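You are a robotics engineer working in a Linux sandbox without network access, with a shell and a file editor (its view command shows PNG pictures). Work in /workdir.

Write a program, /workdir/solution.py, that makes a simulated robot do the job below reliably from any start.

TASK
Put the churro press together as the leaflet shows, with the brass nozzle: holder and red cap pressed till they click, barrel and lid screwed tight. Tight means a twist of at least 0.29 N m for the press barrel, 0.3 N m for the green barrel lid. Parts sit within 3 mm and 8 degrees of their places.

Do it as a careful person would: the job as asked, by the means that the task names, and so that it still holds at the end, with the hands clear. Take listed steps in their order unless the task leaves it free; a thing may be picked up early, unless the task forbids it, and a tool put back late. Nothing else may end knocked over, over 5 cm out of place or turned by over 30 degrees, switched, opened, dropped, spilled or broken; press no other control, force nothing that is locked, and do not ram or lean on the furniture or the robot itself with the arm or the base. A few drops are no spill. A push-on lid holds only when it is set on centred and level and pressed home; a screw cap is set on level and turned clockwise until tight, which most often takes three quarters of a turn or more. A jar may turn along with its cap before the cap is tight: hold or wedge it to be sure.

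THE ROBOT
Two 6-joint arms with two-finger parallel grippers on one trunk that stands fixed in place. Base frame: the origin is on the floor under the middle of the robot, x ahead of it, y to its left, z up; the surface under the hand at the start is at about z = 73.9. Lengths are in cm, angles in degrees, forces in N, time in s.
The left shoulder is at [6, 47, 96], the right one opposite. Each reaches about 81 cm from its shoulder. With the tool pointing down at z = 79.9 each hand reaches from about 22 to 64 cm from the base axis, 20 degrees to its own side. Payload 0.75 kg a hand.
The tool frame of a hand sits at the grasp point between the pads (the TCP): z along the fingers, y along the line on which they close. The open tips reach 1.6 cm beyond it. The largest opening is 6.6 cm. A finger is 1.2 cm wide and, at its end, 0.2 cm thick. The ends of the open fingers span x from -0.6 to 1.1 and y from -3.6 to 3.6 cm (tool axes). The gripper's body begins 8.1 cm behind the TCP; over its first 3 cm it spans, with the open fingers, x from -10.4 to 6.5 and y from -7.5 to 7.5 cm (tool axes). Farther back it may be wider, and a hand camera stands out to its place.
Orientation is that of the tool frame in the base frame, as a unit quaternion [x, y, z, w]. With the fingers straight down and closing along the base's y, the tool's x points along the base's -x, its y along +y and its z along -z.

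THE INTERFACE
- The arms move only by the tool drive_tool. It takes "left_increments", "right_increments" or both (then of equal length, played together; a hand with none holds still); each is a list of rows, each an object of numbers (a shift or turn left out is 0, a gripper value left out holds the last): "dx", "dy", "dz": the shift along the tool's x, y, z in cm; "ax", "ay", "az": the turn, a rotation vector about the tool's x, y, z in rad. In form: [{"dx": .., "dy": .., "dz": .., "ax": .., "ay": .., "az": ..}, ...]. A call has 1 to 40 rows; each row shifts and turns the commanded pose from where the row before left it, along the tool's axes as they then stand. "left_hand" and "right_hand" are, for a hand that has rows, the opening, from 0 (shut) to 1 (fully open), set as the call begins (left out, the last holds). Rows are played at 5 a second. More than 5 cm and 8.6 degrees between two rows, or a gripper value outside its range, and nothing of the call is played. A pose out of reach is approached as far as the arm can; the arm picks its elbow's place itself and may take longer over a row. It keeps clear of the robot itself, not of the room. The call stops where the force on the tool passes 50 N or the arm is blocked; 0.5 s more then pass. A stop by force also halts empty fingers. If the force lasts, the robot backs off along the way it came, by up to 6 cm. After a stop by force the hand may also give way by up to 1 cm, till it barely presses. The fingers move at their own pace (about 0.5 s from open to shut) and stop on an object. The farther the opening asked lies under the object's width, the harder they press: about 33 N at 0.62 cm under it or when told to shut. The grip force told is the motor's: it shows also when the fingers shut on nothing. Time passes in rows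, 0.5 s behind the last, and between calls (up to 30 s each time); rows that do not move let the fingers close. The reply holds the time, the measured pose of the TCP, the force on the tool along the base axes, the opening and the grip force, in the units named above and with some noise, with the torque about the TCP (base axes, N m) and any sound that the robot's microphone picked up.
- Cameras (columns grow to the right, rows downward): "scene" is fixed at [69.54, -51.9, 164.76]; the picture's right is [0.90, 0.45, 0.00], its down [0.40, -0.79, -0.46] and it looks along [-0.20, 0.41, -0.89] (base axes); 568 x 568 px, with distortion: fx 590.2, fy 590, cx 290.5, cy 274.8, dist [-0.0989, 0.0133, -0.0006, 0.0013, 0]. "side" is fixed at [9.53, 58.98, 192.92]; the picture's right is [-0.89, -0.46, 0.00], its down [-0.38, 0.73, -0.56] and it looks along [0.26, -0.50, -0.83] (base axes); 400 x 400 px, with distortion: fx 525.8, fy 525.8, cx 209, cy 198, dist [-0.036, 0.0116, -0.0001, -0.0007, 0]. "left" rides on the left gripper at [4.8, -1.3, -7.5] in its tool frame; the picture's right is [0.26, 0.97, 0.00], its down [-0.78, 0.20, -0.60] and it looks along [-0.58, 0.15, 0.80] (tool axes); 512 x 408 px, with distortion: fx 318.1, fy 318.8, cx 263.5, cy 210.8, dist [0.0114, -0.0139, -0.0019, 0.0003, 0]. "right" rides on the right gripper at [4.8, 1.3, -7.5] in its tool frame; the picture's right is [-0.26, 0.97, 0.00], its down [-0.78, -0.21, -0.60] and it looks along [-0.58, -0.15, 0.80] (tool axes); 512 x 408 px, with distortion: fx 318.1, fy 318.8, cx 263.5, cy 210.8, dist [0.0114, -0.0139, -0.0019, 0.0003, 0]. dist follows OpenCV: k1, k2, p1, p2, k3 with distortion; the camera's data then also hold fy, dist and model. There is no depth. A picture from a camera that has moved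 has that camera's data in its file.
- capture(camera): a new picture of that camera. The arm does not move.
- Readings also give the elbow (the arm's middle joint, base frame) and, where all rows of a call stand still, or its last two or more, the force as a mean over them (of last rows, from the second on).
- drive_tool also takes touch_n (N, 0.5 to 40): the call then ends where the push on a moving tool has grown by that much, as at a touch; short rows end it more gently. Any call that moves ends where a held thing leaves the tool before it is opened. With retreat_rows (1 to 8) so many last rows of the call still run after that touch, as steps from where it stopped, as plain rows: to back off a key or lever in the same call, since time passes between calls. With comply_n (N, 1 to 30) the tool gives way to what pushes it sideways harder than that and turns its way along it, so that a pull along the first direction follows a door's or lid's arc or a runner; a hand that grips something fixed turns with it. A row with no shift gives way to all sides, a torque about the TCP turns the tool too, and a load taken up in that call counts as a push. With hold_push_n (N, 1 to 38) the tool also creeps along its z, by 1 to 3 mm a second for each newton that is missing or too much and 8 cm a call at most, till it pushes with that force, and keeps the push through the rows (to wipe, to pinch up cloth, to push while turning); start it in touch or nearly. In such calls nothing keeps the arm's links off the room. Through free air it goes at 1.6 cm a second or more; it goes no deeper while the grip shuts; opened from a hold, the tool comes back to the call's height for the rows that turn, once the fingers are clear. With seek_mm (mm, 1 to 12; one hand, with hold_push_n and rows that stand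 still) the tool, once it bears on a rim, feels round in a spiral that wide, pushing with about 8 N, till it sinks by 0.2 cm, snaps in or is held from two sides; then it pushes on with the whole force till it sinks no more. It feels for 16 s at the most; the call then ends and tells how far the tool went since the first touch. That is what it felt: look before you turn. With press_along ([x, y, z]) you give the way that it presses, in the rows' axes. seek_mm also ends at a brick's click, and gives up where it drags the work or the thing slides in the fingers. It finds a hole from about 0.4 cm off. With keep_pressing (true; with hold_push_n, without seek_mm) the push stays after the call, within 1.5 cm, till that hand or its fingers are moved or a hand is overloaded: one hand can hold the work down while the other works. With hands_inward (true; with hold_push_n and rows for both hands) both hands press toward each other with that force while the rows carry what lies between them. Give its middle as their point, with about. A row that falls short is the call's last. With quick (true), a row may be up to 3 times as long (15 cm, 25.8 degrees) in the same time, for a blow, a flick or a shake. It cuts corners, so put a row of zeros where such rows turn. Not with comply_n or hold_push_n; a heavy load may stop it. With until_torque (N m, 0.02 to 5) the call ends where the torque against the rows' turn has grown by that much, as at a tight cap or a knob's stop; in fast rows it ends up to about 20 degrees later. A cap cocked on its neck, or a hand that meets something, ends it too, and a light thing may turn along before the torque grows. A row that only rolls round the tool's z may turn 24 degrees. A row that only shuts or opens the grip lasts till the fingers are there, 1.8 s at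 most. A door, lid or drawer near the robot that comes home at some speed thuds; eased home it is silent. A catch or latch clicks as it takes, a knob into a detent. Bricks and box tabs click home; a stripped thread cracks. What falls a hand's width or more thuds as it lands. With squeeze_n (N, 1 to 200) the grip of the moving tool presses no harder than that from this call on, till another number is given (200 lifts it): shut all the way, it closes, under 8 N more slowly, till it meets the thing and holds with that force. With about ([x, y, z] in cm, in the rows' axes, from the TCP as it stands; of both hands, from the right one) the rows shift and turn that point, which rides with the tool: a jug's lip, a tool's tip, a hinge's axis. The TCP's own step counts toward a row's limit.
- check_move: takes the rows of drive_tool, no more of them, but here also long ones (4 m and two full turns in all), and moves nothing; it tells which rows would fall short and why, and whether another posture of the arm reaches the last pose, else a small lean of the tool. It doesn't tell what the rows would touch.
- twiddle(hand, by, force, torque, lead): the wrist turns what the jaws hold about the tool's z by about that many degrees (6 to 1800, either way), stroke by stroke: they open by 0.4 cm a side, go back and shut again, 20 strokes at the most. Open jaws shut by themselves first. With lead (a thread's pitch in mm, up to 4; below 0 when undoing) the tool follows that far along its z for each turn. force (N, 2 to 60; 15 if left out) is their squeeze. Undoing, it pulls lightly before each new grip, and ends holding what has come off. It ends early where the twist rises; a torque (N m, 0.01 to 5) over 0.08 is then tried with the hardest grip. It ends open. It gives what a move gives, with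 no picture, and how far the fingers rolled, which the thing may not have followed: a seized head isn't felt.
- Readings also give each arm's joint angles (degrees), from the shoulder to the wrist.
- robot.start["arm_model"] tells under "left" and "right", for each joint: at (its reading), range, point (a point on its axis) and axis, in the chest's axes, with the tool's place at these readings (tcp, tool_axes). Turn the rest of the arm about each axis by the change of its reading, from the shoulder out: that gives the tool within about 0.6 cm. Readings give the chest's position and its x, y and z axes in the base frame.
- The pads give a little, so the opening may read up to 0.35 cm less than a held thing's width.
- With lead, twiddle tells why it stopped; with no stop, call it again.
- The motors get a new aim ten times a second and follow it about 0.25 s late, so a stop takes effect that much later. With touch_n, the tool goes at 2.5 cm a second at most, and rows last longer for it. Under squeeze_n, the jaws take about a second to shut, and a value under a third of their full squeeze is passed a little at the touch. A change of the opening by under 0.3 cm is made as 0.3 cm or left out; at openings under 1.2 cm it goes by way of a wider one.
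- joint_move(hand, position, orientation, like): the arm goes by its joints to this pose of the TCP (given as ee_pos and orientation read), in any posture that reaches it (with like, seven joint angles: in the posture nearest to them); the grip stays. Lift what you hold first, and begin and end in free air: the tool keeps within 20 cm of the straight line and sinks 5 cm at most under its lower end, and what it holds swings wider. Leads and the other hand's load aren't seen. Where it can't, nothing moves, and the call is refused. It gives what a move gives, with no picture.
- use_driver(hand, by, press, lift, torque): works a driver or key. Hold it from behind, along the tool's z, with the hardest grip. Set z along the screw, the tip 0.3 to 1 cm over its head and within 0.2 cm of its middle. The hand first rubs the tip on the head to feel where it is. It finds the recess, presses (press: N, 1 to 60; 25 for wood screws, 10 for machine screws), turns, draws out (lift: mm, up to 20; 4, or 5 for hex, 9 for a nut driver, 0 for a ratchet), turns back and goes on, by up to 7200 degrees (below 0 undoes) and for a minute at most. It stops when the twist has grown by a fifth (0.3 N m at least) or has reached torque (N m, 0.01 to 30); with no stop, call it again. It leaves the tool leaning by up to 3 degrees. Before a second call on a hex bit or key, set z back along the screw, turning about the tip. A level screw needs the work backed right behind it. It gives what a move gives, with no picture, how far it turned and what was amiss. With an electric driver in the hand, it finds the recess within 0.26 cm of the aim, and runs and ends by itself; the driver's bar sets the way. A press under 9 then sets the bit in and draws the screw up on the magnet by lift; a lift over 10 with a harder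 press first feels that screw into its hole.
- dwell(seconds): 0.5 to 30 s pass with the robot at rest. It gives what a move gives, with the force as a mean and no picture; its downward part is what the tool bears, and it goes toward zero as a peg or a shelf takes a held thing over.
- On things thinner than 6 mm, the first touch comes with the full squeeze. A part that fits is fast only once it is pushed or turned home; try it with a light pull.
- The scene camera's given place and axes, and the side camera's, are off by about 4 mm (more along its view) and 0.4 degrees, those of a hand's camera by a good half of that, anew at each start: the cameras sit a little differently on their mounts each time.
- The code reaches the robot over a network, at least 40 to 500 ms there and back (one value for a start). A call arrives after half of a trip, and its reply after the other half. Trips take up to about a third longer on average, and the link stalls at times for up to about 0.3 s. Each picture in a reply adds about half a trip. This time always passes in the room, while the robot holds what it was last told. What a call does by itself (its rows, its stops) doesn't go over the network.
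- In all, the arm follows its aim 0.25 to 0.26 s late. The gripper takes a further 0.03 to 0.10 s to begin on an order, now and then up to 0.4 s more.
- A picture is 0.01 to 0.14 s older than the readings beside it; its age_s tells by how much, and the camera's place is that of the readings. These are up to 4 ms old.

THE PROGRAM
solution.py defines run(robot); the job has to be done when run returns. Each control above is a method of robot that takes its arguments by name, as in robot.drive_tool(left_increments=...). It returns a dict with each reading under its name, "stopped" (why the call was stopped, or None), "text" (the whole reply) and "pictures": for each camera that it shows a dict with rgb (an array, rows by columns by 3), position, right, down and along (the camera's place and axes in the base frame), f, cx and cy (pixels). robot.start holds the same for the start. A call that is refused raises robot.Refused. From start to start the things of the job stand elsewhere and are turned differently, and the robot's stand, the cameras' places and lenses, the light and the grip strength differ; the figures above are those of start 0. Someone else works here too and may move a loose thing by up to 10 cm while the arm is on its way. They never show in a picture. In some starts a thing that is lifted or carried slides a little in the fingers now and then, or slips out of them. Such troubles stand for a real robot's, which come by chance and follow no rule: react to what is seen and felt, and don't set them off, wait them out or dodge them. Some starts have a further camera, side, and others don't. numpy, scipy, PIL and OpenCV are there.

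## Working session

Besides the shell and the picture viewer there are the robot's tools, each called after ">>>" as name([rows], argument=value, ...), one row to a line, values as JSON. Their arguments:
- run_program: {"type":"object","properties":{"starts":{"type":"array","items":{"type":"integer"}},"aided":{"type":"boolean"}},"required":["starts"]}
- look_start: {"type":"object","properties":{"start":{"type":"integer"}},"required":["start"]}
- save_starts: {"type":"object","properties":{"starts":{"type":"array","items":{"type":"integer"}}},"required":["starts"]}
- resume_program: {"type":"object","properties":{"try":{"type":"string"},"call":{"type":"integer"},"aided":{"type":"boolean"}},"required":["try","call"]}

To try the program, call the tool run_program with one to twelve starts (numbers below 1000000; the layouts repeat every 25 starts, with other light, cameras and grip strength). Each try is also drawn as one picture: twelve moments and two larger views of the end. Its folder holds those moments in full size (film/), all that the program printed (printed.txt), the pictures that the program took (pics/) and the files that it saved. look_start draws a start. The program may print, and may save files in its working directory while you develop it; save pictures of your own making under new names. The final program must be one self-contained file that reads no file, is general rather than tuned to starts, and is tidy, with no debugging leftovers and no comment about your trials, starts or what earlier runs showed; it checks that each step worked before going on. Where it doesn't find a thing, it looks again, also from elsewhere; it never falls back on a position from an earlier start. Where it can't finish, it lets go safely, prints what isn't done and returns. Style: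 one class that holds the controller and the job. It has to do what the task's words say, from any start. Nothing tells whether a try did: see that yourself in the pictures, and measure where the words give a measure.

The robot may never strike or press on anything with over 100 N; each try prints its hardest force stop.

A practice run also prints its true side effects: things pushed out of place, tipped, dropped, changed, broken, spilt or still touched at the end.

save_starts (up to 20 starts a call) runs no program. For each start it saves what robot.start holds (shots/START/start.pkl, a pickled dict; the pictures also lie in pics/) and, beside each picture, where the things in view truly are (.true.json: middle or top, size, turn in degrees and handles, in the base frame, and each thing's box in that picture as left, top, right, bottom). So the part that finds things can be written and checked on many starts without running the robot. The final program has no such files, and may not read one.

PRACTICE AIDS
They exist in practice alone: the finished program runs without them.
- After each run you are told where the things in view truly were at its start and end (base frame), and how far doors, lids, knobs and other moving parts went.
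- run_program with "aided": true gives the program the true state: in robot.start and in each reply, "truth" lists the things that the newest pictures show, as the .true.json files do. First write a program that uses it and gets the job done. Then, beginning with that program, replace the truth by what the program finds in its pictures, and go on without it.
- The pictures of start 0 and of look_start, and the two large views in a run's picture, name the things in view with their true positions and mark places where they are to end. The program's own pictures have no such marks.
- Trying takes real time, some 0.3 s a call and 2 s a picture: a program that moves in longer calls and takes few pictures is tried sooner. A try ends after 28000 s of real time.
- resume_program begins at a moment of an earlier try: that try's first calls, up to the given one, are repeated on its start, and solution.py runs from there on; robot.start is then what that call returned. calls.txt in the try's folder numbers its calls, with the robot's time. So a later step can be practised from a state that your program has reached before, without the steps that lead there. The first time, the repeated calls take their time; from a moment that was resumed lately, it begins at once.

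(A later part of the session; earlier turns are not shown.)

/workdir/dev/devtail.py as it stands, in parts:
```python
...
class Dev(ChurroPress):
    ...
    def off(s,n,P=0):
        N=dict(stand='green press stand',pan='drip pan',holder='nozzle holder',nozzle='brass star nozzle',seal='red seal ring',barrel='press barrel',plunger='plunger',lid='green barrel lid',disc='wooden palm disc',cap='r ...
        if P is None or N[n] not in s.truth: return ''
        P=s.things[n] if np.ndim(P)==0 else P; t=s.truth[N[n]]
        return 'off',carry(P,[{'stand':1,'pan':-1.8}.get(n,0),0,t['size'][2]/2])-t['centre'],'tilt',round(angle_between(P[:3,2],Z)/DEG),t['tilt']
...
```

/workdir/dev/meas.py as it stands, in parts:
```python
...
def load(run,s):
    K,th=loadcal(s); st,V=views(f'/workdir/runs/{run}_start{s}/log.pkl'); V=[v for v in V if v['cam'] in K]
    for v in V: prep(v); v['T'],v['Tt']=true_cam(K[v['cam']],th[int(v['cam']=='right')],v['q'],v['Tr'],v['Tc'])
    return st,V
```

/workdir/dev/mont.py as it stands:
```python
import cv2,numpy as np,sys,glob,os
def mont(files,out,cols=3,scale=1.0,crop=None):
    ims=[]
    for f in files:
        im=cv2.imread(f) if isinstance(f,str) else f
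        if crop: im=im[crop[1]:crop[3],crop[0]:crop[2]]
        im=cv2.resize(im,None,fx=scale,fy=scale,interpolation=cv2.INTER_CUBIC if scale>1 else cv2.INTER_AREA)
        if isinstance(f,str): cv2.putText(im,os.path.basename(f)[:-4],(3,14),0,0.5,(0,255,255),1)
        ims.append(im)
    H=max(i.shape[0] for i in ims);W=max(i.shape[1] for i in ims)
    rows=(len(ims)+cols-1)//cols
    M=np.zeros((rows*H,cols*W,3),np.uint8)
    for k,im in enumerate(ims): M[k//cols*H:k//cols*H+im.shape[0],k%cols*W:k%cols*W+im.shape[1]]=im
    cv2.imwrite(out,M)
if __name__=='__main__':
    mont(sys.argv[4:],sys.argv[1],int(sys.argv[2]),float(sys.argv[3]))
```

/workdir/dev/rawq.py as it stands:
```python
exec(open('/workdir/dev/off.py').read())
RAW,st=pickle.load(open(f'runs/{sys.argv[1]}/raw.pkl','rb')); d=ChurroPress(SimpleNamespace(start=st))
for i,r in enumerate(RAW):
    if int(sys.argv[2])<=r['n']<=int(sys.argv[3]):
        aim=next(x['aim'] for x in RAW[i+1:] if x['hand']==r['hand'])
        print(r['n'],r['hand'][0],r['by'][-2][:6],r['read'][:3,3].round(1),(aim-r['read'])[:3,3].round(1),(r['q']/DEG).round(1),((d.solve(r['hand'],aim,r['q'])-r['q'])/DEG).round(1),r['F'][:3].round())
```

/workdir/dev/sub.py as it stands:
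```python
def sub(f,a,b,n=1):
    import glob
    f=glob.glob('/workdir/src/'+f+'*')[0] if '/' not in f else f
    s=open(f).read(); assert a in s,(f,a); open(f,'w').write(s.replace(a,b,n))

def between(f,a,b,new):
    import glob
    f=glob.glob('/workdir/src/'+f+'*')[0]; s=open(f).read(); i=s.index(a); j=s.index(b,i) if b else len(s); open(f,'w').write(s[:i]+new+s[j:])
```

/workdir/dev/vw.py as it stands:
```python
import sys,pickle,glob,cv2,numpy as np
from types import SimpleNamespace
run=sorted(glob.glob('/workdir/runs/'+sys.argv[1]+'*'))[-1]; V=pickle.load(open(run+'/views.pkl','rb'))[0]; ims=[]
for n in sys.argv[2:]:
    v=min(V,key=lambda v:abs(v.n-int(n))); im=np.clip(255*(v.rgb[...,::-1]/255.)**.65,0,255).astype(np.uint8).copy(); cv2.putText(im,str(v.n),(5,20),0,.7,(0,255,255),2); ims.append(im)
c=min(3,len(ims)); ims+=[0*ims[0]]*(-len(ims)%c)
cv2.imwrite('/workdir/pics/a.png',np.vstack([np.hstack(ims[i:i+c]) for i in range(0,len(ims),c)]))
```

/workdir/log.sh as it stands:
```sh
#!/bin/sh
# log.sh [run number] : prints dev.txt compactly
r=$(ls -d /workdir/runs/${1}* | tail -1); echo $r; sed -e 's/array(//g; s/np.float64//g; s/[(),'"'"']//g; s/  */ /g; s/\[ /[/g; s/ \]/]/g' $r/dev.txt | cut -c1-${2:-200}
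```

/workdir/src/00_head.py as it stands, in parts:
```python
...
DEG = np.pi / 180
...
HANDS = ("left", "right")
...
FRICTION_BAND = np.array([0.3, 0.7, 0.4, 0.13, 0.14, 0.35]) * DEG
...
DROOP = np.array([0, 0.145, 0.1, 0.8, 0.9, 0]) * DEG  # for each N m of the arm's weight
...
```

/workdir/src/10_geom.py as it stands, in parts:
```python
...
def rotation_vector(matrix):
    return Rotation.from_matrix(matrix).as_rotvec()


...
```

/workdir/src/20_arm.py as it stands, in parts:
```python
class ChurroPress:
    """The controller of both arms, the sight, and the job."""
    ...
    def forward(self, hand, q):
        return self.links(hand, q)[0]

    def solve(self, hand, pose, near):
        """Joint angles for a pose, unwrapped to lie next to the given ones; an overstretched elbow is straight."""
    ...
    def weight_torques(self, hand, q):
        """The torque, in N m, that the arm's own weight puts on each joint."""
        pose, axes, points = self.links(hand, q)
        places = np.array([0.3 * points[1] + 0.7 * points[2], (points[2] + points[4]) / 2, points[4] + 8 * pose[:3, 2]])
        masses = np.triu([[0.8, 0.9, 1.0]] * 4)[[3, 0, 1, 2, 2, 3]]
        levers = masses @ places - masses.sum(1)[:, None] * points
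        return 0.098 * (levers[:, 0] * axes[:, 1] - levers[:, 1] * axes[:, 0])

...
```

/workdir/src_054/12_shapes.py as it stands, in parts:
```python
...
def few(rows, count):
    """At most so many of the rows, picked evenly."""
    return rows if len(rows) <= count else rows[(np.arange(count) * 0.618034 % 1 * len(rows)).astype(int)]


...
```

>>> run_program(starts=[107,111,112,123], aided=true)

```text
start 107: the program ran to its end; ended at 1875 s after 854 calls; force stops 0; side effects: none; picture: runs/057_start107/film.png
truly, at the start (base frame, cm): green press stand middle [49.9, 10.4, 78.6], turned -92.0 degrees; drip pan middle [49.5, 41.6, 76.2], turned -176.0 degrees; brass star nozzle middle [52.5, 29.7, 77.4], turned -87.0 degrees; red seal ring middle [39.6, 44.2, 75.3], turned 52.0 degrees; plunger middle [54.1, -13.6, 81.7], turned -88.0 degrees; wooden palm disc middle [50.3, -24.8, 75.6], turned -157.0 degrees; nozzle holder middle [42.8, -5.0, 76.5], turned -88.0 degrees; press barrel middle [53.8, -4.6, 80.6], turned -88.0 degrees; green barrel lid middle [44.2, -14.4, 75.9], turned -178.0 degrees; red end cap middle [39.5, -21.2, 75.6], turned 176.0 degrees; plunger tray middle [48.6, -14.3, 74.8], turned -88.0 degrees; plain steel nozzle middle [44.5, 29.2, 77.4], turned -87.0 degrees; nozzle tray middle [47.1, 35.9, 76.5], turned -87.0 degrees
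truly, at the end (base frame, cm): green press stand middle [29.5, 0.2, 78.6], turned -87.0 degrees; drip pan middle [25.7, -0.1, 77.2], turned -88.0 degrees; brass star nozzle middle [51.7, 27.0, 81.2], turned -93.0 degrees; red seal ring middle [39.9, 44.0, 75.3], turned 52.0 degrees; plunger middle [56.9, -16.2, 81.7], turned -74.0 degrees; wooden palm disc middle [55.8, -28.0, 75.6], turned -143.0 degrees; nozzle holder middle [28.5, 0.2, 82.7], turned -88.0 degrees; press barrel middle [54.3, -7.6, 80.6], turned -73.0 degrees; green barrel lid middle [47.5, -19.4, 75.9], turned -164.0 degrees; red end cap middle [44.6, -27.1, 75.6], turned -170.0 degrees; plain steel nozzle middle [44.8, 29.2, 77.4], turned -86.0 degrees; nozzle tray middle [47.4, 35.8, 76.5], turned -87.0 degrees; plunger tray middle [51.8, -18.3, 74.8], turned -73.0 degrees; red napkin middle [60.3, -41.4, 76.8], its own corners [[51.6, -35.6, 74.3], [52.9, -46.0, 74.3], [60.7, -51.1, 72.1], [70.8, -33.3, 74.3]], 29% lying open
truly, parts that move: front door knob turns from 0 (shut) to 55 (open) degrees: -0 at the start, -0 to -0 on the way, -0 at the end
Setback with the pan: the stand isn't where it was.
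Setback with the pan: test drop.
Setback with the holder: the holder isn't where it was.
Setback with the holder: test drop.
Setback with the nozzle: test drop.
Setback with the nozzle: the nozzle isn't to be found.
Setback with the nozzle: the nozzle isn't to be found.
Setback with the nozzle: the nozzle isn't to be found.
Not done: nozzle, seal, barrel, plunger, lid, disc, cap; the nozzle failed 4 times.

start 111: the program ran to its end; ended at 3399 s after 1628 calls; force stops 0; side effects: none; picture: runs/057_start111/film.png
truly, at the start (base frame, cm): green press stand middle [52.3, 3.4, 79.3], turned -92.0 degrees; drip pan middle [56.0, 35.1, 77.0], turned -92.0 degrees; brass star nozzle middle [43.7, 13.9, 77.3], turned 87.0 degrees; red seal ring middle [47.3, 30.3, 76.0], turned -92.0 degrees; plunger middle [60.1, -19.5, 82.4], turned 179.0 degrees; wooden palm disc middle [50.8, -29.5, 76.4], turned 164.0 degrees; nozzle holder middle [45.9, -9.9, 77.3], turned -11.0 degrees; press barrel middle [58.5, -11.7, 81.3], turned -92.0 degrees; green barrel lid middle [47.2, -20.4, 76.6], turned -92.0 degrees; red end cap middle [43.6, -27.4, 76.4], turned 57.0 degrees; plain steel nozzle middle [50.9, 22.0, 78.1], turned -92.0 degrees; nozzle tray middle [54.1, 28.4, 77.3], turned -92.0 degrees; plunger tray middle [52.7, -21.1, 75.6], turned -92.0 degrees
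truly, at the end (base frame, cm): green press stand middle [30.6, -2.9, 79.3], turned -90.0 degrees; drip pan middle [26.8, -2.8, 78.0], turned -90.0 degrees; brass star nozzle middle [29.7, -2.9, 83.7], turned -126.0 degrees; red seal ring middle [29.7, -2.8, 85.6], turned -77.0 degrees; plunger middle [63.7, -20.0, 76.8], turned 69.0 degrees; wooden palm disc middle [50.8, -29.5, 76.4], turned 164.0 degrees; nozzle holder middle [29.6, -2.8, 83.5], turned -91.0 degrees; press barrel middle [29.7, -2.8, 89.7], turned 178.0 degrees; green barrel lid middle [47.2, -20.4, 76.6], turned -92.0 degrees; red end cap middle [43.6, -27.4, 76.4], turned 57.0 degrees; plain steel nozzle middle [50.9, 22.0, 78.1], turned -92.0 degrees; nozzle tray middle [54.1, 28.4, 77.3], turned -92.0 degrees; plunger tray middle [52.7, -21.1, 75.6], turned -92.0 degrees
Setback with the pan: test drop.
Setback with the pan: the left arm stopped in row 6 (left hand): the held thing left the tool; the commanded pose is now the measured one.
Setback with the holder: test drop.
Setback with the nozzle: the fingers shut to 0.00 cm on the nozzle.
Setback with the nozzle: the left arm stopped in row 8 (left hand): the held thing left the tool; the commanded pose is now the measured one.
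Setback with the nozzle: test drop.
Setback with the seal: test drop.
Setback with the barrel: test drop.
Setback with the plunger: something is in the fingers' way.
Setback with the plunger: test drop.
Setback with the plunger: something is in the fingers' way.
Setback with the plunger: something is in the fingers' way.
Not done: plunger, lid, disc, cap; the plunger failed 4 times.

start 112: the program ran to its end; ended at 4094 s after 2340 calls; force stops 0; side effects: cp star was dropped, not set down; cp barrel was dropped, not set down; cp lid was dropped, not set down; picture: runs/057_start112/film.png
truly, at the start (base frame, cm): green press stand middle [50.8, 2.5, 78.9], turned -87.0 degrees; drip pan middle [51.3, 35.3, 76.5], turned -87.0 degrees; brass star nozzle middle [54.6, 13.9, 76.9], turned 8.0 degrees; red seal ring middle [43.0, 29.8, 75.6], turned -87.0 degrees; plunger middle [53.2, -18.6, 82.0], turned -170.0 degrees; wooden palm disc middle [56.3, -29.3, 75.9], turned -46.0 degrees; nozzle holder middle [45.1, -10.3, 76.8], turned -163.0 degrees; press barrel middle [57.2, -11.3, 80.9], turned -87.0 degrees; green barrel lid middle [46.6, -27.8, 76.2], turned -161.0 degrees; red end cap middle [39.0, -16.3, 75.3], turned -9.0 degrees; plain steel nozzle middle [47.2, 21.8, 77.7], turned -87.0 degrees; nozzle tray middle [49.9, 28.4, 76.8], turned -87.0 degrees; plunger tray middle [52.1, -21.0, 75.1], turned -87.0 degrees
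truly, at the end (base frame, cm): green press stand middle [30.4, -3.3, 78.9], turned -89.0 degrees; drip pan middle [26.6, -3.4, 77.5], turned -89.0 degrees; brass star nozzle middle [29.4, -3.2, 83.3], turned -26.0 degrees; red seal ring middle [29.4, -3.3, 85.2], turned -61.0 degrees; plunger middle [29.5, -3.2, 92.5], turned -138.0 degrees; wooden palm disc middle [29.6, -3.2, 97.6], turned 0.0 degrees; nozzle holder middle [29.4, -3.3, 83.0], turned -90.0 degrees; press barrel middle [29.5, -3.3, 89.2], turned 55.0 degrees; green barrel lid middle [29.6, -3.3, 94.8], turned -122.0 degrees; red end cap middle [28.9, -24.2, 75.3], turned -107.0 degrees; plain steel nozzle middle [47.2, 21.8, 77.7], turned -87.0 degrees; nozzle tray middle [49.9, 28.4, 76.8], turned -87.0 degrees; plunger tray middle [52.1, -21.0, 75.1], turned -87.0 degrees
Setback with the pan: test drop.
Setback with the holder: test drop.
Setback with the nozzle: test drop.
Setback with the nozzle: the nozzle doesn't go in.
Setback with the seal: test drop.
Setback with the barrel: test drop.
Setback with the plunger: test drop.
Setback with the lid: test drop.
Setback with the disc: test drop.
Setback with the cap: test drop.
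Setback with the cap: the cap doesn't go in.
Setback with the cap: the cap doesn't go in.
Setback with the cap: the cap isn't where it was.
Not done: cap; the cap failed 4 times.

start 123: the program ran to its end; ended at 3509 s after 1758 calls; force stops 0; side effects: none; picture: runs/057_start123/film.png
truly, at the start (base frame, cm): green press stand middle [51.8, 6.9, 77.4], turned -93.0 degrees; drip pan middle [52.2, 37.3, 75.1], turned -88.0 degrees; brass star nozzle middle [60.3, 26.2, 76.1], turned -38.0 degrees; red seal ring middle [43.9, 31.9, 74.1], turned -88.0 degrees; plunger middle [56.9, -18.1, 80.5], turned 168.0 degrees; wooden palm disc middle [61.6, -26.0, 74.5], turned 85.0 degrees; nozzle holder middle [49.8, -10.7, 75.4], turned -8.0 degrees; press barrel middle [59.3, -9.6, 79.4], turned -87.0 degrees; green barrel lid middle [48.7, -19.0, 74.7], turned -87.0 degrees; red end cap middle [41.4, -28.3, 73.9], turned -61.0 degrees; plain steel nozzle middle [47.9, 23.8, 76.2], turned -88.0 degrees; nozzle tray middle [50.7, 30.4, 75.4], turned -88.0 degrees; plunger tray middle [54.2, -19.3, 73.7], turned -87.0 degrees; churro press leaflet middle [81.3, 9.3, 86.3], turned -88.0 degrees
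truly, at the end (base frame, cm): green press stand middle [30.4, -3.2, 77.4], turned -91.0 degrees; drip pan middle [26.7, -3.1, 76.1], turned -91.0 degrees; brass star nozzle middle [29.5, -3.2, 81.8], turned -88.0 degrees; red seal ring middle [29.5, -3.2, 83.7], turned -81.0 degrees; plunger middle [29.4, -3.1, 91.0], turned 26.0 degrees; wooden palm disc middle [29.5, -3.1, 96.1], turned 135.0 degrees; nozzle holder middle [29.4, -3.1, 81.6], turned 88.0 degrees; press barrel middle [29.4, -3.1, 87.8], turned 165.0 degrees; green barrel lid middle [29.4, -3.1, 93.4], turned -65.0 degrees; red end cap middle [29.4, -3.1, 97.8], turned 68.0 degrees; plain steel nozzle middle [47.6, 23.9, 76.2], turned -88.0 degrees; nozzle tray middle [50.5, 30.4, 75.4], turned -88.0 degrees; plunger tray middle [54.4, -19.1, 73.7], turned -87.0 degrees
truly, parts that move: front door knob turns from 0 (shut) to 55 (open) degrees: -0 at the start, -0 to -0 on the way, -0 at the end; front door latch bolt slides from 0 (shut) to 13 (open) mm: -0 at the start, -0 to -0 on the way, -0 at the end
Setback with the pan: test drop.
Setback with the holder: the right arm stopped in row 6 (right hand): the held thing left the tool; the commanded pose is now the measured one.
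Setback with the nozzle: test drop.
Setback with the seal: the fingers shut to 0.00 cm on the seal.
Setback with the seal: test drop.
Setback with the barrel: the right arm stopped in row 7 (right hand): the held thing left the tool; the commanded pose is now the measured one.
Setback with the plunger: test drop.
Setback with the lid: test drop.
Setback with the disc: test drop.
Setback with the cap: test drop.
```

```bash
cd /workdir; cat dev/off.py | head -60; for s in 107 111 112 123; do ./log.sh 057_start$s 200 | awk '/DROP|left the tool/{if($3=="DROP")name=$4; print substr($0,1,60)} /SETBACK/&&!/test drop|left the tool/{print substr($0,1,70)} $3=="CHECKPOINT"&&$4!=""{name=$4; first=1} $3=="find"&&$4==name{print}'; done
```

```text
import sys,pickle,glob,numpy as np,cv2
sys.path[:0]=['/workdir/dev','/workdir']
exec(''.join(open(f).read() for f in sorted(glob.glob('/workdir/src/[0-8]*.py'))),globals())
from mont import mont
np.set_printoptions(precision=2,suppress=True,linewidth=200)
def offline(start=0):
    if not hasattr(ChurroPress,'start_job'): ChurroPress.start_job=lambda s:None
    return ChurroPress(SimpleNamespace(start=pickle.load(open(f'/workdir/shots/{start}/start.pkl','rb'))))
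def lastrun(s,k=-1): return sorted(glob.glob(f'/workdir/runs/*_start{s}'))[k]
def loadviews(run):
    V,info=pickle.load(open(run+'/views.pkl','rb')); d=offline(); d.table=info['table']; d.error=info['error']; d.cloud=info['cloud']
    for v in V: v.camera,v.tool=d.true_poses(v)
    return d,V
def ortho(v,O,ex,ey,xr,yr,ppc=30,grid=1,gain=1.4):
    xs=np.arange(xr[0],xr[1],1/ppc);ys=np.arange(yr[1],yr[0],-1/ppc)
    uv=ChurroPress.project(v,np.array(O)+xs[None,:,None]*np.array(ex)+ys[:,None,None]*np.array(ey)).astype(np.float32)
    im=cv2.remap(v.rgb[...,::-1],uv[...,0],uv[...,1],cv2.INTER_CUBIC); im=np.clip(255*(im/255.)**(1/gain),0,255).astype(np.uint8).copy()
    if grid:
        for x in np.arange(np.ceil(xr[0]),xr[1],grid):
            for y in np.arange(np.ceil(yr[0]),yr[1],grid):
                c=(int(round((x-xr[0])*ppc)),int(round((yr[1]-y)*ppc))); cv2.circle(im,c,2 if x==0 or y==0 else 1,(0,0,255) if x%5==0 or y%5==0 else(255,255,255),-1)
    return im
def loadviews(run,develop=True):
    V,info=pickle.load(open(run+'/views.pkl','rb')); d=offline(); d.table=info['table']; d.error=info['error']; d.cloud=info['cloud']
    for v in V:
        v.camera,v.tool=d.true_poses(v)
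        if hasattr(v,'distortion'):
            m=cv2.initUndistortRectifyMap(v.lens,v.distortion,None,v.lens,v.rgb.shape[1::-1],cv2.CV_32F); v.rgb=cv2.remap(v.rgb,*m,cv2.INTER_CUBIC,borderMode=cv2.BORDER_REPLICATE); del v.distortion
        if develop: d.develop(v)
    return d,V
NAMES=dict(stand='green press stand',pan='drip pan',holder='nozzle holder',nozzle='brass star nozzle',seal='red seal ring',barrel='press barrel',plunger='plunger',lid='green barrel lid',disc='wooden palm disc',cap='red end cap',steel_nozzle='plain steel nozzle',left_tray='nozzle tray',right_tray='plunger tray')
def truepose(truth,n):
    t=truth[NAMES[n]]; R=rotation(Z*(t['yaw']+90)*DEG); c=np.array(t['centre'])
    return frame(c-Z*t['size'][2]/2+R@{'stand':-X,'pan':1.8*X}.get(n,0*X),R)
def overlay(d,v,n,pose,scene=(),size=300,margin=1.2,gain=1.8):
    part=d.parts[n]; eye=v.camera[:3,3]; pts=carry(pose,d.outline(part,carry(inverse(pose),eye))[:,:3])
    px=d.project(v,pts[~d.hidden(pts,eye,[(n,pose),*scene])])
    c=(px.min(0)+px.max(0))/2; k=size/(np.ptp(px,axis=0).max()*margin+6)
    M=np.array([[k,0,size/2-k*c[0]],[0,k,size/2-k*c[1]]]); im=cv2.warpAffine(v.rgb[...,::-1],M,(size,size),flags=cv2.INTER_CUBIC)
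    im=np.clip(255*(im/255.)**(1/gain),0,255).astype(np.uint8).copy()
    if e is not None:
        for p,s in zip(px,e.peaks[:,5:10].max(1)): cv2.circle(im,tuple(np.round((M@[*p,1])*16).astype(int)),16,(255,0,255) if s>.3 else (0,255,255),-1,cv2.LINE_AA,4)
    return im
ChurroPress.p=lambda s,*a:print(*[round(float(x),2) if isinstance(x,(float,np.floating)) else x for x in a]) if getattr(s,'verbose',1) else None
ChurroPress.off=lambda s,*a:''
def loadck(run,call):
    d=offline(); d.__dict__.update(pickle.load(open(glob.glob(f'/workdir/runs/{run}*/ck_{call}.pkl')[0],'rb'))); return d
[46 125s] SETBACK the stand isnt where it was
[144 324s] DROP pan 3 12.8
[191 416s] find pan [0.69 0.6] off [0.35 -0.43 -0.28] tilt 1 0
[298 619s] SETBACK the holder isnt where it was
[339 705s] find holder [0.61 0.6] [0.24 0.25] off [-0.23 -0.32 -0.22] tilt 0 0
[399 827s] DROP holder 6 18.87
[446 920s] find holder [0.63 0.6] [0.2 0.2] off [-0.23 -0.38 -0.21] tilt 0 0
[548 1110s] DROP nozzle 8 20.05
[595 1202s] find nozzle [0.15 0.39] [0.22 0.26] off [-11.82 16.15 -5.67] tilt 1 0
[601 1240s] find nozzle [0.11 0.24] [0.15 0.29] off [-15.86 -18.56 -5.37] tilt 76 0
[653 1338s] find nozzle [0.06 0.16] [0.19 0.26] off [-33.7 -23.13 -5.22] tilt 75 0
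[653 1338s] SETBACK the nozzle isnt to be found
[694 1451s] find nozzle [0.14 0.31] [0.21 0.29] off [4.74 1.33 -4.82] tilt 77 0
[700 1490s] find nozzle [0.1 0.21] [0.14 0.26] off [2.97 -6.76 -5.99] tilt 77 0
[752 1588s] find nozzle [0.07 0.16] [0.18 0.27] off [-33.66 -23.43 -5.34] tilt 77 0
[752 1588s] SETBACK the nozzle isnt to be found
[793 1702s] find nozzle [0.16 0.34] [0.28 0.32] off [-15.46 -23.28 -6.08] tilt 78 0
[799 1740s] find nozzle [0.11 0.21] [0.15 0.29] off [3.04 -6.5 -6.08] tilt 77 0
[851 1841s] find nozzle [0.06 0.13] [0.19 0.26] off [-33.54 -32.67 -5.05] tilt 74 0
[851 1841s] SETBACK the nozzle isnt to be found
[114 217s] DROP pan 5 13.98
[161 314s] find pan [0.66 0.63] off [-0.06 0.34 -0.06] tilt 1 0
[188 390s] >> drive_tool {} [stopped in row 6 left hand: the
[189 391s] SETBACK the left arm stopped in row 6 left hand: 
[236 487s] find pan [0.66 0.61] off [-0.09 0.35 -0.11] tilt 1 0
[381 766s] DROP holder 3 11.23
[428 862s] find holder [0.51 0.57] [0.22 0.27] off [0.04 0.36 0.03] tilt 0 0
[529 1055s] SETBACK the fingers shut to 0.00 cm on the nozzle
[575 1150s] find nozzle [0.19 0.41] [0.42 0.44] off [0.03 0.21 0.05] tilt 76 77
[620 1287s] find nozzle [0.48 0.56] [0.24 0.32] off [-0.12 0.27 0.09] tilt 1 0
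[638 1328s] >> drive_tool {} [stopped in row 8 left hand: th
[639 1329s] SETBACK the left arm stopped in row 8 left hand:
[686 1424s] find nozzle [0.09 0.19] [0.32 0.43] off [0.05 0.26 0.01] tilt 76 77
[732 1575s] find nozzle [0.5 0.57] [0.26 0.3] off [-0.07 0.29 0.05] tilt 1 0
[754 1621s] DROP nozzle 7 20.45
[799 1711s] find nozzle [0.1 0.16] [0.4 0.5] off [-0.04 0.22 0.05] tilt 77 77
[847 1854s] find nozzle [0.5 0.56] [0.23 0.27] off [-0.06 0.31 0.08] tilt 1 0
[913 1972s] DROP seal 4 14.29
[960 2068s] find seal [0.75 0.75] off [-0.03 0.28 0.12] tilt 0 0
[1043 2243s] DROP barrel 7 25.84
[1090 2339s] find barrel [0.58 0.57] [0.22 0.25] off [0.1 0.38 0.18] tilt 0 0
[1388 2792s] SETBACK something is in the fingers way
[1434 2887s] find plunger [0.45 0.52] [0.35 0.3] off [0.01 0.36 0.28] tilt 1 0
[1479 2984s] DROP plunger 6 20.44
[1526 3079s] find plunger [0.14 0.17] [0.61 0.53] off [0.17 0.32 0.16] tilt 98 98
[1555 3192s] SETBACK something is in the fingers way
[1596 3281s] find plunger [0.1 0.17] [0.6 0.53] off [0.18 0.31 0.21] tilt 98 98
[1625 3391s] SETBACK something is in the fingers way
[110 213s] DROP pan 4 13.95
[157 310s] find pan [0.71 0.58] off [0.12 0.52 -0.81] tilt 0 0
[272 530s] DROP holder 3 11.18
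[319 626s] find holder [0.62 0.58] [0.23 0.33] off [0.21 0.39 -0.54] tilt 0 0
[443 863s] DROP nozzle 7 19.96
[490 958s] find nozzle [0.43 0.43] [0.24 0.45] off [0.08 0.56 -0.66] tilt 1 0
[647 1157s] SETBACK the nozzle doesnt go in
[702 1294s] find nozzle [0.51 0.56] [0.23 0.31] off [0.02 0.54 -0.58] tilt 1 0
[877 1541s] DROP seal 8 19.77
[924 1636s] find seal [0.65 0.62] off [-0.03 0.5 -0.65] tilt 0 0
[1009 1804s] DROP barrel 6 24.97
[1056 1900s] find barrel [0.17 0.25] [0.53 0.55] off [0.32 0.43 -0.6] tilt 93 92
[1322 2316s] DROP plunger 7 20.55
[1369 2410s] find plunger [0.54 0.58] [0.36 0.36] off [0.31 0.36 -0.49] tilt 0 0
[1450 2570s] DROP lid 7 19.75
[1497 2669s] find lid [0.67 0.59] off [0.42 0.34 -0.6] tilt 0 0
[1738 3036s] DROP disc 3 8.59
[1785 3132s] find disc [0.76 0.63] off [0.4 0.36 -0.44] tilt 0 0
[1861 3276s] DROP cap 5 12.96
[1908 3371s] find cap [0.44 0.5] [0.37 0.47] off [0.39 0.18 -0.38] tilt 0 180
[2053 3555s] SETBACK the cap doesnt go in
[2109 3696s] find cap [0.35 0.46] [0.24 0.38] off [0.21 0.35 -0.05] tilt 0 180
[2265 3893s] SETBACK the cap doesnt go in
[2321 4033s] find cap [0.28 0.43] [0.23 0.37] off [0.05 0.42 -0.34] tilt 0 180
[2337 4089s] SETBACK the cap isnt where it was
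[115 229s] DROP pan 3 12.58
[162 330s] find pan [0.69 0.55] off [-0.46 0.87 -0.13] tilt 0 0
[301 605s] >> drive_tool {} [stopped in row 6 right hand: th
[302 606s] SETBACK the right arm stopped in row 6 right hand
[349 708s] find holder [0.58 0.58] [0.22 0.19] off [0.23 0.8 -0.] tilt 0 0
[453 921s] DROP nozzle 6 19.97
[500 1021s] find nozzle [0.44 0.42] [0.12 0.18] off [-0.38 0.97 0.11] tilt 4 5
[567 1197s] SETBACK the fingers shut to 0.00 cm on the seal
[613 1296s] find seal [0.71 0.75] off [-0.41 0.77 0.11] tilt 0 0
[643 1390s] DROP seal 3 10.44
[690 1491s] find seal [0.72 0.75] off [-0.4 0.67 0.05] tilt 0 0
[761 1656s] >> drive_tool {} [stopped in row 7 right hand: t
[762 1657s] SETBACK the right arm stopped in row 7 right han
[809 1759s] find barrel [0.54 0.55] [0.19 0.23] off [0.24 0.86 0.16] tilt 0 0
[1058 2176s] DROP plunger 4 18.71
[1105 2278s] find plunger [0.1 0.17] [0.66 0.56] off [0.58 0.72 0.01] tilt 98 98
[1225 2505s] DROP lid 4 10.2
[1272 2606s] find lid [0.71 0.62] off [0.35 0.75 0.19] tilt 1 0
[1511 2992s] DROP disc 4 10.24
[1558 3096s] find disc [0.82 0.65] off [0.53 0.85 0.13] tilt 0 0
[1630 3241s] DROP cap 5 12.42
[1677 3344s] find cap [0.15 0.3] [0.22 0.46] off [0.5 0.42 0.03] tilt 90 90
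```

```bash
cd /workdir && python3 - <<'EOF'
exec(open('/workdir/dev/sub.py').read())
sub('/workdir/dev/off.py',"""    if e is not None:
        for p,s in zip(px,e.peaks[:,5:10].max(1)): cv2.circle(im,tuple(np.round((M@[*p,1])*16).astype(int)),16,(255,0,255) if s>.3 else (0,255,255),-1,cv2.LINE_AA,4)
""","""    for p in px: cv2.circle(im,tuple(np.round((M@[*p,1])*16).astype(int)),16,(255,0,255),-1,cv2.LINE_AA,4)
""")
EOF
./log.sh 057_start111 200 | awk '{n=substr($1,2)+0; if (n>1370) print}' | grep -E "TAKE|sight (plunger|right)|SETB|width|find (right|leaf)"; for r in "1380 1389" "1547 1556" "1617 1626"; do python3 dev/rawq.py 057_start111 $r | cut -c1-160; done; grep -E "^(138[2-8]|155[0-5]|162[0-5]) " runs/057_start111/moves.txt | cut -c1-56; python3 dev/vw.py 057_start111 1380 1547 1617
```

```text
[1378 2776s] sight plunger 0.59 0.27 0.21 [0.01 0.08 -0.15] off [0.05 0.47 0.1] tilt 0 0
[1378 2776s] sight right_tray 0.9 0.3 0.47 [0.04 0.65 0.01] off [0.13 0.42 -0.04] tilt 1 0
[1378 2776s] TAKE plunger right 20.0 3.0 1.3
[1388 2792s] SETBACK something is in the fingers way
[1434 2887s] find right_tray [0.91 0.77] off [0.15 0.37 -0.07] tilt 0 0
[1453 2948s] sight plunger 0.59 0.25 0.22 [0.03 0.1 -0.16] off [0.04 0.45 0.13] tilt 0 0
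[1453 2948s] sight right_tray 0.87 0.26 0.48 [-0.03 0.01 0.] off [0.12 0.38 -0.07] tilt 0 0
[1453 2948s] TAKE plunger right 20.0 3.0 1.29
[1474 2978s] width 1.06 32.8 [-0.24 -0.13 -0.31]
[1479 2984s] SETBACK test drop
[1526 3079s] find right_tray [0.92 0.77] off [0.14 0.36 -0.06] tilt 0 0
[1545 3174s] sight plunger 0.63 0.37 0.76 [0.01 0.09 -0.18] off [0.16 0.43 -0.12] tilt 99 98
[1545 3174s] sight right_tray 0.89 0.3 0.51 [-0.06 -0.06 0.] off [0.08 0.3 -0.06] tilt 0 0
[1545 3174s] TAKE plunger right 110.0 3.0 3.28
[1555 3192s] SETBACK something is in the fingers way
[1596 3281s] find right_tray [0.91 0.76] off [0.16 0.34 -0.04] tilt 0 0
[1615 3374s] sight plunger 0.67 0.39 0.78 [0.01 0.1 -0.15] off [0.16 0.44 -0.08] tilt 99 98
[1615 3374s] sight right_tray 0.86 0.3 0.51 [-0.07 0.01 0.] off [0.09 0.35 -0.04] tilt 0 0
[1615 3374s] TAKE plunger right 110.0 3.0 3.29
[1625 3391s] SETBACK something is in the fingers way
1380 r _follo [ 59.7 -19.6  90.3] [ 0.4 -1.2  0.8] [26.6 39.7 62.5  1.6 56.5 -5.9] [-1.2 -1.9  2.2 -0.1 -2.  -0.1] [-12.  -4.  -0.]
1381 r _follo [ 59.7 -19.7  90. ] [ 0.2 -1.3  0.9] [26.6 39.7 63.1  1.3 56.1 -5.6] [-1.2 -2.1  2.4  0.1 -1.7 -0.2] [-2. -1.  0.]
1382 r _follo [ 59.6 -19.8  90. ] [ 0.2 -1.3  0.8] [26.4 39.7 63.   1.7 56.3 -5.8] [-1.1 -2.1  2.6 -0.3 -1.6 -0.2] [5. 2. 2.]
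1383 r _follo [ 59.6 -19.8  90. ] [ 0.1 -1.3  0.6] [26.4 39.8 62.8  1.6 56.7 -5.8] [-1.  -2.2  3.  -0.2 -2.  -0.2] [4. 2. 2.]
1384 r _follo [ 59.6 -19.9  90. ] [ 0.1 -1.1  1.6] [26.4 39.8 62.8  1.3 56.8 -5.6] [-1.  -3.3  3.1  0.  -2.2 -0.2] [10.  4.  0.]
1385 r _follo [ 59.6 -19.9  89.8] [ 0.2 -1.1  1.9] [26.4 39.8 63.3  1.5 56.2 -5.6] [-1.  -3.3  2.7 -0.1 -1.8 -0.3] [13.  6. -1.]
1386 r _follo [ 59.6 -19.9  89.8] [ 0.1 -1.1  1.9] [26.4 39.8 63.3  1.4 56.1 -5.6] [-0.9 -3.4  2.7 -0.  -1.7 -0.3] [14.  7. -1.]
1387 r _follo [ 59.3 -19.7  89.8] [ 0.1 -0.7  2. ] [26.7 39.7 63.4  1.5 56.6 -6. ] [-0.6 -3.3  2.6 -0.1 -1.9 -0. ] [13.  6. -2.]
1388 r _follo [ 60.2 -19.3  90.2] [ 0.5 -1.3  0.8] [26.7 40.8 60.8  1.3 56.8 -5.2] [-1.3 -1.9  2.3 -0.  -2.2 -0. ] [-13.  -4.  -1.]
1389 l free_h [ 27.1  35.2 104.9] [-0.3  0.   0.6] [-26.5 -22.9 115.   -3.3  87.   39.8] [-0.3 -1.2 -0.1  0.   0.3 -0.5] [ 4. -4.  3.]
1547 r _follo [ 62.2 -20.3  81.7] [ 0.3 -0.8  0.8] [26.  56.9 45.1 -1.8 65.1  9.7] [-0.8 -2.1  2.6 -0.2 -2.   0.1] [-12.  -6.   2.]
1548 r _follo [ 62.1 -20.5  81.5] [ 0.1 -0.8  0.5] [26.  57.2 44.9 -2.2 65.5 10.6] [-0.8 -2.2  3.5 -0.1 -2.4  0.1] [-5. -2.  2.]
1549 r _follo [ 61.9 -20.4  81.1] [ 0.2 -0.9  0.9] [26.  57.2 45.7 -1.7 65.   9.6] [-0.8 -2.3  3.  -0.3 -1.9  0.2] [5. 3. 2.]
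1550 r _follo [ 61.8 -20.5  80.9] [ 0.2 -0.8  0.9] [26.  57.2 45.9 -1.9 65.1 10.1] [-0.7 -2.3  3.  -0.4 -2.   0.4] [6. 2. 1.]
1551 r _follo [ 61.9 -20.6  81. ] [ 0.1 -0.8  0.6] [26.  57.2 45.6 -2.2 65.4 10.1] [-0.7 -2.2  3.4 -0.1 -2.3  0.3] [-6. -4.  1.]
1552 r _follo [ 61.8 -20.5  80.7] [ 0.2 -0.8  1. ] [26.  57.3 46.  -1.9 65.  10.1] [-0.7 -2.4  3.  -0.3 -1.9  0.2] [ 7.  4. -0.]
1553 r _follo [ 61.3 -20.2  80.6] [ 0.3 -0.6  1.2] [26.5 57.3 46.2 -2.1 65.6 10.2] [-0.6 -2.5  2.8 -0.3 -1.9  0.1] [-3. -2. -0.]
1554 r _follo [ 61.6 -20.5  80.8] [ 0.6 -1.1  1.5] [26.1 57.3 45.8 -2.1 65.5 10.2] [-1.1 -3.   3.2 -0.1 -2.4 -0.1] [ 1.  1. -0.]
1555 r _follo [ 62.4 -20.1  81.6] [ 0.6 -1.1  0.8] [26.1 58.4 42.4 -2.  66.5 10.1] [-1.2 -1.9  2.4 -0.1 -1.9 -0.1] [-14.  -7.   1.]
1556 l free_h [ 27.2  35.1 105. ] [-0.3 -0.1  0.5] [-26.4 -22.6 114.5  -3.5  87.4  40. ] [-0.7 -1.1 -0.1  0.2  0.2 -0.7] [ 6. -4.  3.]
1617 r _follo [ 62.1 -20.2  81.6] [ 0.5 -1.1  0.8] [26.  57.  45.  -1.6 65.4  9.3] [-1.  -2.   2.6 -0.4 -2.   0.3] [-16.  -6.   0.]
1618 r _follo [ 62.2 -20.2  81.4] [ 0.1 -1.1  0.5] [26.  57.6 44.2 -1.7 65.7  9.9] [-0.9 -2.4  3.9 -0.3 -2.3  0.5] [-3. -2.  2.]
1619 r _follo [ 61.9 -20.4  80.9] [ 0.5 -1.   1.8] [26.  57.6 45.1 -1.8 65.4 10.2] [-1.  -3.3  3.4 -0.3 -2.1  0.1] [ 3.  2. -1.]
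1620 r _follo [ 61.8 -20.4  80.8] [ 0.4 -1.1  1.8] [26.  57.6 45.3 -1.8 65.4  9.9] [-1.  -3.4  3.3 -0.3 -2.  -0.1] [14.  6. -2.]
1621 r _follo [ 61.8 -20.4  80.8] [ 0.5 -0.9  2. ] [26.  57.6 45.4 -1.8 65.4  9.9] [-0.9 -3.6  3.4 -0.3 -2.   0. ] [14.  7. -3.]
1622 r _follo [ 61.7 -20.6  80.6] [ 0.5 -0.8  2.2] [26.  57.6 45.6 -2.  65.4  9.9] [-0.9 -3.7  3.2 -0.2 -2.   0.1] [ 2.  1. -3.]
1623 r _follo [ 61.8 -20.5  80.7] [ 0.5 -0.8  2.3] [26.  57.6 45.5 -1.9 65.5  9.9] [-0.9 -3.8  3.3 -0.1 -2.1  0. ] [18.  9. -3.]
1624 r _follo [ 61.8 -20.5  80.8] [ 0.5 -0.8  2.4] [26.  57.5 45.6 -1.9 65.2  9.9] [-0.9 -3.8  3.2 -0.1 -1.9  0. ] [18.  9. -4.]
1625 r _follo [ 62.8 -20.   81.7] [ 0.3 -1.   0.9] [26.  59.4 40.2 -1.9 67.5  9.9] [-0.9 -2.7  3.6 -0.1 -2.3  0.1] [-18.  -8.   1.]
1382 r [-0.45 -0.28 -0.63] -> [-0.41 -0.25 -0.63] 1 [-0.
1383 r [-0.41 -0.25 -0.63] -> [-0.38 -0.23 -0.7 ] 1 [-0.
1384 r [-0.38 -0.23 -0.7 ] -> [-0.41 -0.13 -0.7 ] 1 [-0.
1385 r [-0.41 -0.13 -0.7 ] -> [-0.37 -0.16 -0.5 ] 1 [-0.
1386 r [-0.37 -0.16 -0.5 ] -> [-0.42 -0.12 -0.5 ] 1 [-0.
1387 r [-0.42 -0.12 -0.5 ] -> [-0.1  -0.31 -0.41] 1 [-0.
1388 r [ 0.19  0.02 -0.83] -> [-0.66 -0.37 -1.29] 0 [-0.
1550 r [-0.61 -0.38 -0.91] -> [-0.49 -0.25 -0.77] 1 [-0.
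1551 r [-0.49 -0.25 -0.77] -> [-0.56 -0.19 -0.88] 1 [-0.
1552 r [-0.56 -0.19 -0.88] -> [-0.46 -0.23 -0.57] 1 [-0.
1553 r [-0.46 -0.23 -0.57] -> [ 0.01 -0.52 -0.41] 1 [-0.
1554 r [ 0.01 -0.52 -0.41] -> [-0.33 -0.29 -0.63] 1 [-0.
1555 r [ 0.03 -0.06 -0.93] -> [-0.78 -0.47 -1.71] 0 [-0.
1620 r [-0.59 -0.36 -0.7 ] -> [-0.54 -0.32 -0.62] 1 [-0.
1621 r [-0.54 -0.32 -0.62] -> [-0.47 -0.3  -0.56] 1 [-0.
1622 r [-0.47 -0.3  -0.56] -> [-0.43 -0.2  -0.44] 1 [-0.
1623 r [-0.43 -0.2  -0.44] -> [-0.45 -0.23 -0.51] 1 [-0.
1624 r [-0.45 -0.23 -0.51] -> [-0.52 -0.26 -0.57] 1 [-0.
1625 r [-0.04 -0.05 -0.91] -> [-1.   -0.55 -1.85] 0 [-0.Traceback (most recent call last):
  File "/workdir/dev/rawq.py", line 5, in <module>
    aim=next(x['aim'] for x in RAW[i+1:] if x['hand']==r['hand'])
StopIteration
```

View /workdir/pics/a.png

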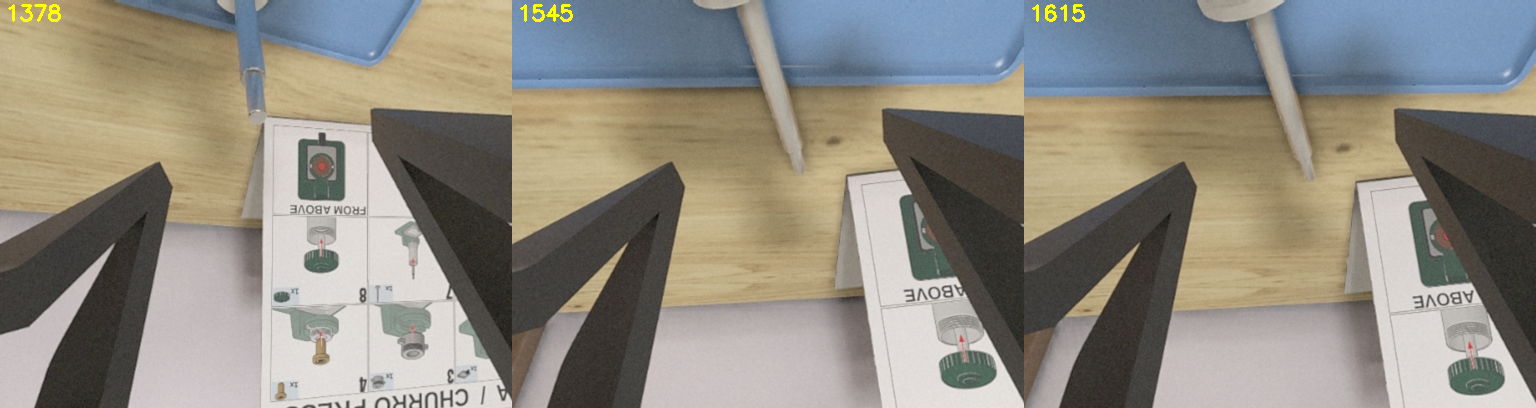

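```bash
cd /workdir && cat > dev/leads.py <<'EOF'
exec(open('/workdir/dev/off.py').read())
RAW,st=pickle.load(open(f'runs/{sys.argv[1]}/raw.pkl','rb')); d=ChurroPress(SimpleNamespace(start=st))
R=[r for r in RAW if r['hand']==sys.argv[2]]; L=[]
for r,nx in zip(R,R[1:]):
    L.append(np.r_[r['n'],(d.solve(r['hand'],nx['aim'],r['q'])-r['q']+DROOP*d.weight_torques(r['hand'],r['q']))/DEG])
L=np.array(L); k=int(sys.argv[3])
for i in range(0,len(L),k): print(int(L[i,0]),np.median(L[i:i+k,1:],0).round(1))
EOF
python3 dev/leads.py 057_start111 right 25
```

```text
4 [-0.3  0.4 -0.   0.  -0.1  0.1]
159 [-0.5 -0.4  0.8 -0.1 -0.4  0. ]
303 [-0.3 -0.7  1.4  0.1 -0.5  0.1]
342 [-0.2  0.1  1.4 -0.1 -0.8  0.1]
373 [-0.3 -0.7  1.5 -0.2 -0.7  0.2]
428 [-0.5  0.3  1.6 -0.  -0.8  0.1]
472 [-0.2  0.1  1.2  0.  -0.6  0. ]
502 [-0.5  0.1  1.  -0.1 -0.5  0.1]
580 [-0.9 -0.6  1.4 -0.1 -0.7  0.1]
795 [-0.8 -1.2  1.6 -0.1 -0.7  0.4]
1020 [-0.9 -0.4  2.5 -0.1 -1.2  0.1]
1047 [-0.8 -1.4  1.9 -0.1 -1.   0.1]
1113 [-1.  -1.6  2.6 -0.3 -1.4  0.2]
1141 [-0.3 -0.9  2.5 -0.3 -1.3  0.4]
1171 [-0.3 -0.6  2.6 -0.1 -1.2  0.2]
1196 [-0.7 -1.6  2.8  0.1 -1.6  0.6]
1221 [-0.4 -1.8  2.7  0.  -1.7  0.7]
1247 [-0.4 -2.   2.8  0.  -1.6  0.4]
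1273 [-0.2 -0.3  3.4  0.2 -2.3  0.8]
1298 [-0.3 -0.4  3.  -0.  -1.8  0.6]
1324 [-0.2 -1.6  3.   0.1 -2.3  0.9]
1350 [-0.6 -0.4  2.7 -0.  -1.6  0.7]
1383 [-0.9 -1.4  2.9 -0.1 -1.4 -0.1]
1439 [-0.7 -1.3  2.9 -0.2 -1.5 -0. ]
1475 [-0.9 -1.4  1.9 -0.2 -1.   0.1]
1533 [-0.8 -0.7  2.9 -0.2 -1.7  0.2]
1597 [-0.9 -1.1  3.6 -0.2 -1.8  0.1]
```

```bash
cd /workdir && cat > dev/parkoff.py <<'EOF'
exec(open('/workdir/dev/off.py').read())
for run in sorted(sum((glob.glob(f'/workdir/runs/{a}*/raw.pkl') for a in sys.argv[1:]),[])):
    RAW,st=pickle.load(open(run,'rb')); d=ChurroPress(SimpleNamespace(start=st))
    for h in HANDS:
        R=[r for r in RAW if r['hand']==h]; out=[]; last=None
        for r,nx in zip(R,R[1:]):
            if 'park' in r['by']:
                o=(nx['aim']-r['read'])[:3,3]; l=(d.solve(h,nx['aim'],r['q'])-r['q']+DROOP*d.weight_torques(h,r['q']))/DEG
                out.append((r['n'],l[2]))
        print(run.split('/')[3],h[0],' '.join(f'{n}:{l:.1f}' for n,l in few(np.array(out),40).tolist()[::max(1,len(out)//12)] for n in [int(n)]))
EOF
python3 dev/parkoff.py 057 056
```

```text
056_start101 l 5:0.5 25:0.2 80:0.8 178:0.5 192:0.5 258:0.2 406:0.7 889:0.7 922:0.7
056_start101 r 6:0.4 44:0.5 87:0.3 185:0.4 219:0.5 282:0.2 870:1.4 908:1.2 915:1.0
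056_start102 l 5:0.6 25:0.1 68:0.1 147:0.2 191:0.4 349:0.2
056_start102 r 6:0.4 44:-0.2 98:0.6 184:0.4 262:0.4
056_start104 l 5:0.4 25:0.4 105:0.3 151:0.2 205:0.3 238:0.6 385:0.5
056_start104 r 6:0.4 44:0.3 86:0.5 124:0.3 158:0.4 231:0.3 304:0.6
056_start105 l 5:0.4 25:0.4 147:0.4 182:0.6 311:0.5 330:0.8 400:0.2 831:0.5 864:0.8
056_start105 r 6:0.7 44:0.2 97:0.2 175:0.2 250:0.1 349:0.0 356:-0.0 812:-0.3 850:0.5 857:0.7
056_start106 l 5:0.1 25:0.3 148:0.1 186:0.5 355:0.2
056_start106 r 6:0.6 44:0.7 96:0.4 179:0.5 256:0.4
057_start107 l 5:0.5 49:0.2 115:0.5 172:0.7 290:0.2 374:0.4 460:0.3 576:0.1 628:0.1 675:1.1 727:0.4 774:1.6 826:0.6
057_start107 r 6:0.4 44:0.5 87:0.5 122:0.1 191:0.4 198:0.6 283:0.4 301:0.6 339:0.5 367:0.3 408:0.3 446:0.3 453:0.5 528:0.5 595:0.1 615:0.3 641:0.5 694:0.4 714:0.5 740:0.7 793:0.3 813:0.4 839:0.6
057_start111 l 5:0.4 85:0.5 142:0.0 217:0.2 335:0.9 442:0.6 556:0.4 667:0.4 780:0.3 941:-0.0 1071:-0.3 1415:-0.0 1507:0.5 1577:-0.2
057_start111 r 6:0.4 92:0.4 168:0.7 243:0.7 390:1.4 435:1.0 575:0.6 686:1.3 799:1.9 960:0.8 1052:1.8 1097:1.7 1434:2.1 1488:2.1 1533:1.4 1596:1.8
057_start112 l 5:0.4 81:0.3 138:-0.1 248:0.3 333:0.3 471:0.5 683:0.5 905:0.6 1037:0.6 1350:0.3 1478:0.6 1766:0.9 1889:0.9 2090:0.1 2302:0.5
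057_start112 r 6:0.4 157:0.3 281:0.4 423:0.4 702:0.7 931:0.4 1063:0.5 1376:1.1 1504:1.0 1792:1.7 1915:1.6 2116:1.1 2328:1.5
057_start123 l 5:0.3 85:0.4 143:0.2 261:0.3 363:0.8 481:0.4 594:0.1 671:0.5 790:0.9 1086:0.6 1253:0.5 1539:0.6 1658:0.9
057_start123 r 6:0.1 92:0.9 169:0.8 311:0.4 356:0.5 500:0.8 613:0.5 690:0.8 771:0.6 816:0.4 1105:0.3 1234:0.6 1279:0.0 1558:0.1 1639:-0.2 1684:0.1
```

```bash
cd /workdir && python3 - <<'EOF'
exec(open('/workdir/dev/off.py').read())
RAW,st=pickle.load(open(f'runs/057_start111/raw.pkl','rb')); d=ChurroPress(SimpleNamespace(start=st))
h='right'; R=[r for r in RAW if r['hand']==h]
# same survey stations, compared between surveys
S=[(r,nx) for r,nx in zip(R,R[1:]) if 'view_from' in r['by'] and 'survey' in r['by']]
base=S[:9]
for k in range(0,len(S)-8,9):
    A=[];B=[]
    for r,nx in S[k:k+9]:
        exp=d.forward(h,r['q']-DROOP*d.weight_torques(h,r['q'])+r['way']*FRICTION_BAND)
        A.append(np.r_[(nx['aim']-exp)[:3,3],rotation_vector(nx['aim'][:3,:3]@exp[:3,:3].T)/DEG])
    A=np.array(A); print(S[k][0]['n'],A.mean(0),A.std(0))
EOF
```

```text
26 [ 0.08  0.   -0.07 -0.01 -0.01  0.01] [0.1  0.06 0.09 0.14 0.2  0.12]
143 [ 0.08 -0.1  -0.04 -0.03 -0.06 -0.03] [0.08 0.05 0.13 0.11 0.18 0.09]
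218 [-0.08 -0.46 -0.21 -0.25  0.05 -0.38] [0.1  0.09 0.11 0.13 0.2  0.11]
410 [-0.08 -0.46 -0.26 -0.19  0.16 -0.47] [0.08 0.07 0.12 0.18 0.19 0.13]
557 [-0.   -0.41 -0.21 -0.23  0.02 -0.3 ] [0.06 0.03 0.14 0.16 0.11 0.09]
668 [-0.13 -0.84 -0.16 -0.07 -0.08 -0.84] [0.15 0.1  0.16 0.15 0.14 0.09]
781 [-0.14 -0.82 -0.17 -0.04 -0.11 -0.78] [0.17 0.08 0.14 0.13 0.19 0.16]
942 [-0.09 -0.88 -0.12 -0.02 -0.17 -0.88] [0.19 0.07 0.13 0.14 0.21 0.1 ]
1072 [-0.09 -0.86 -0.17 -0.   -0.13 -0.8 ] [0.18 0.09 0.13 0.13 0.19 0.13]
1416 [-0.12 -0.84 -0.42 -0.13 -0.12 -0.75] [0.2  0.09 0.11 0.15 0.17 0.07]
1508 [-0.17 -0.73 -0.41 -0.11 -0.07 -0.87] [0.19 0.1  0.13 0.13 0.21 0.1 ]
1578 [-0.17 -0.76 -0.3  -0.14 -0.09 -0.86] [0.21 0.12 0.13 0.19 0.21 0.13]
```

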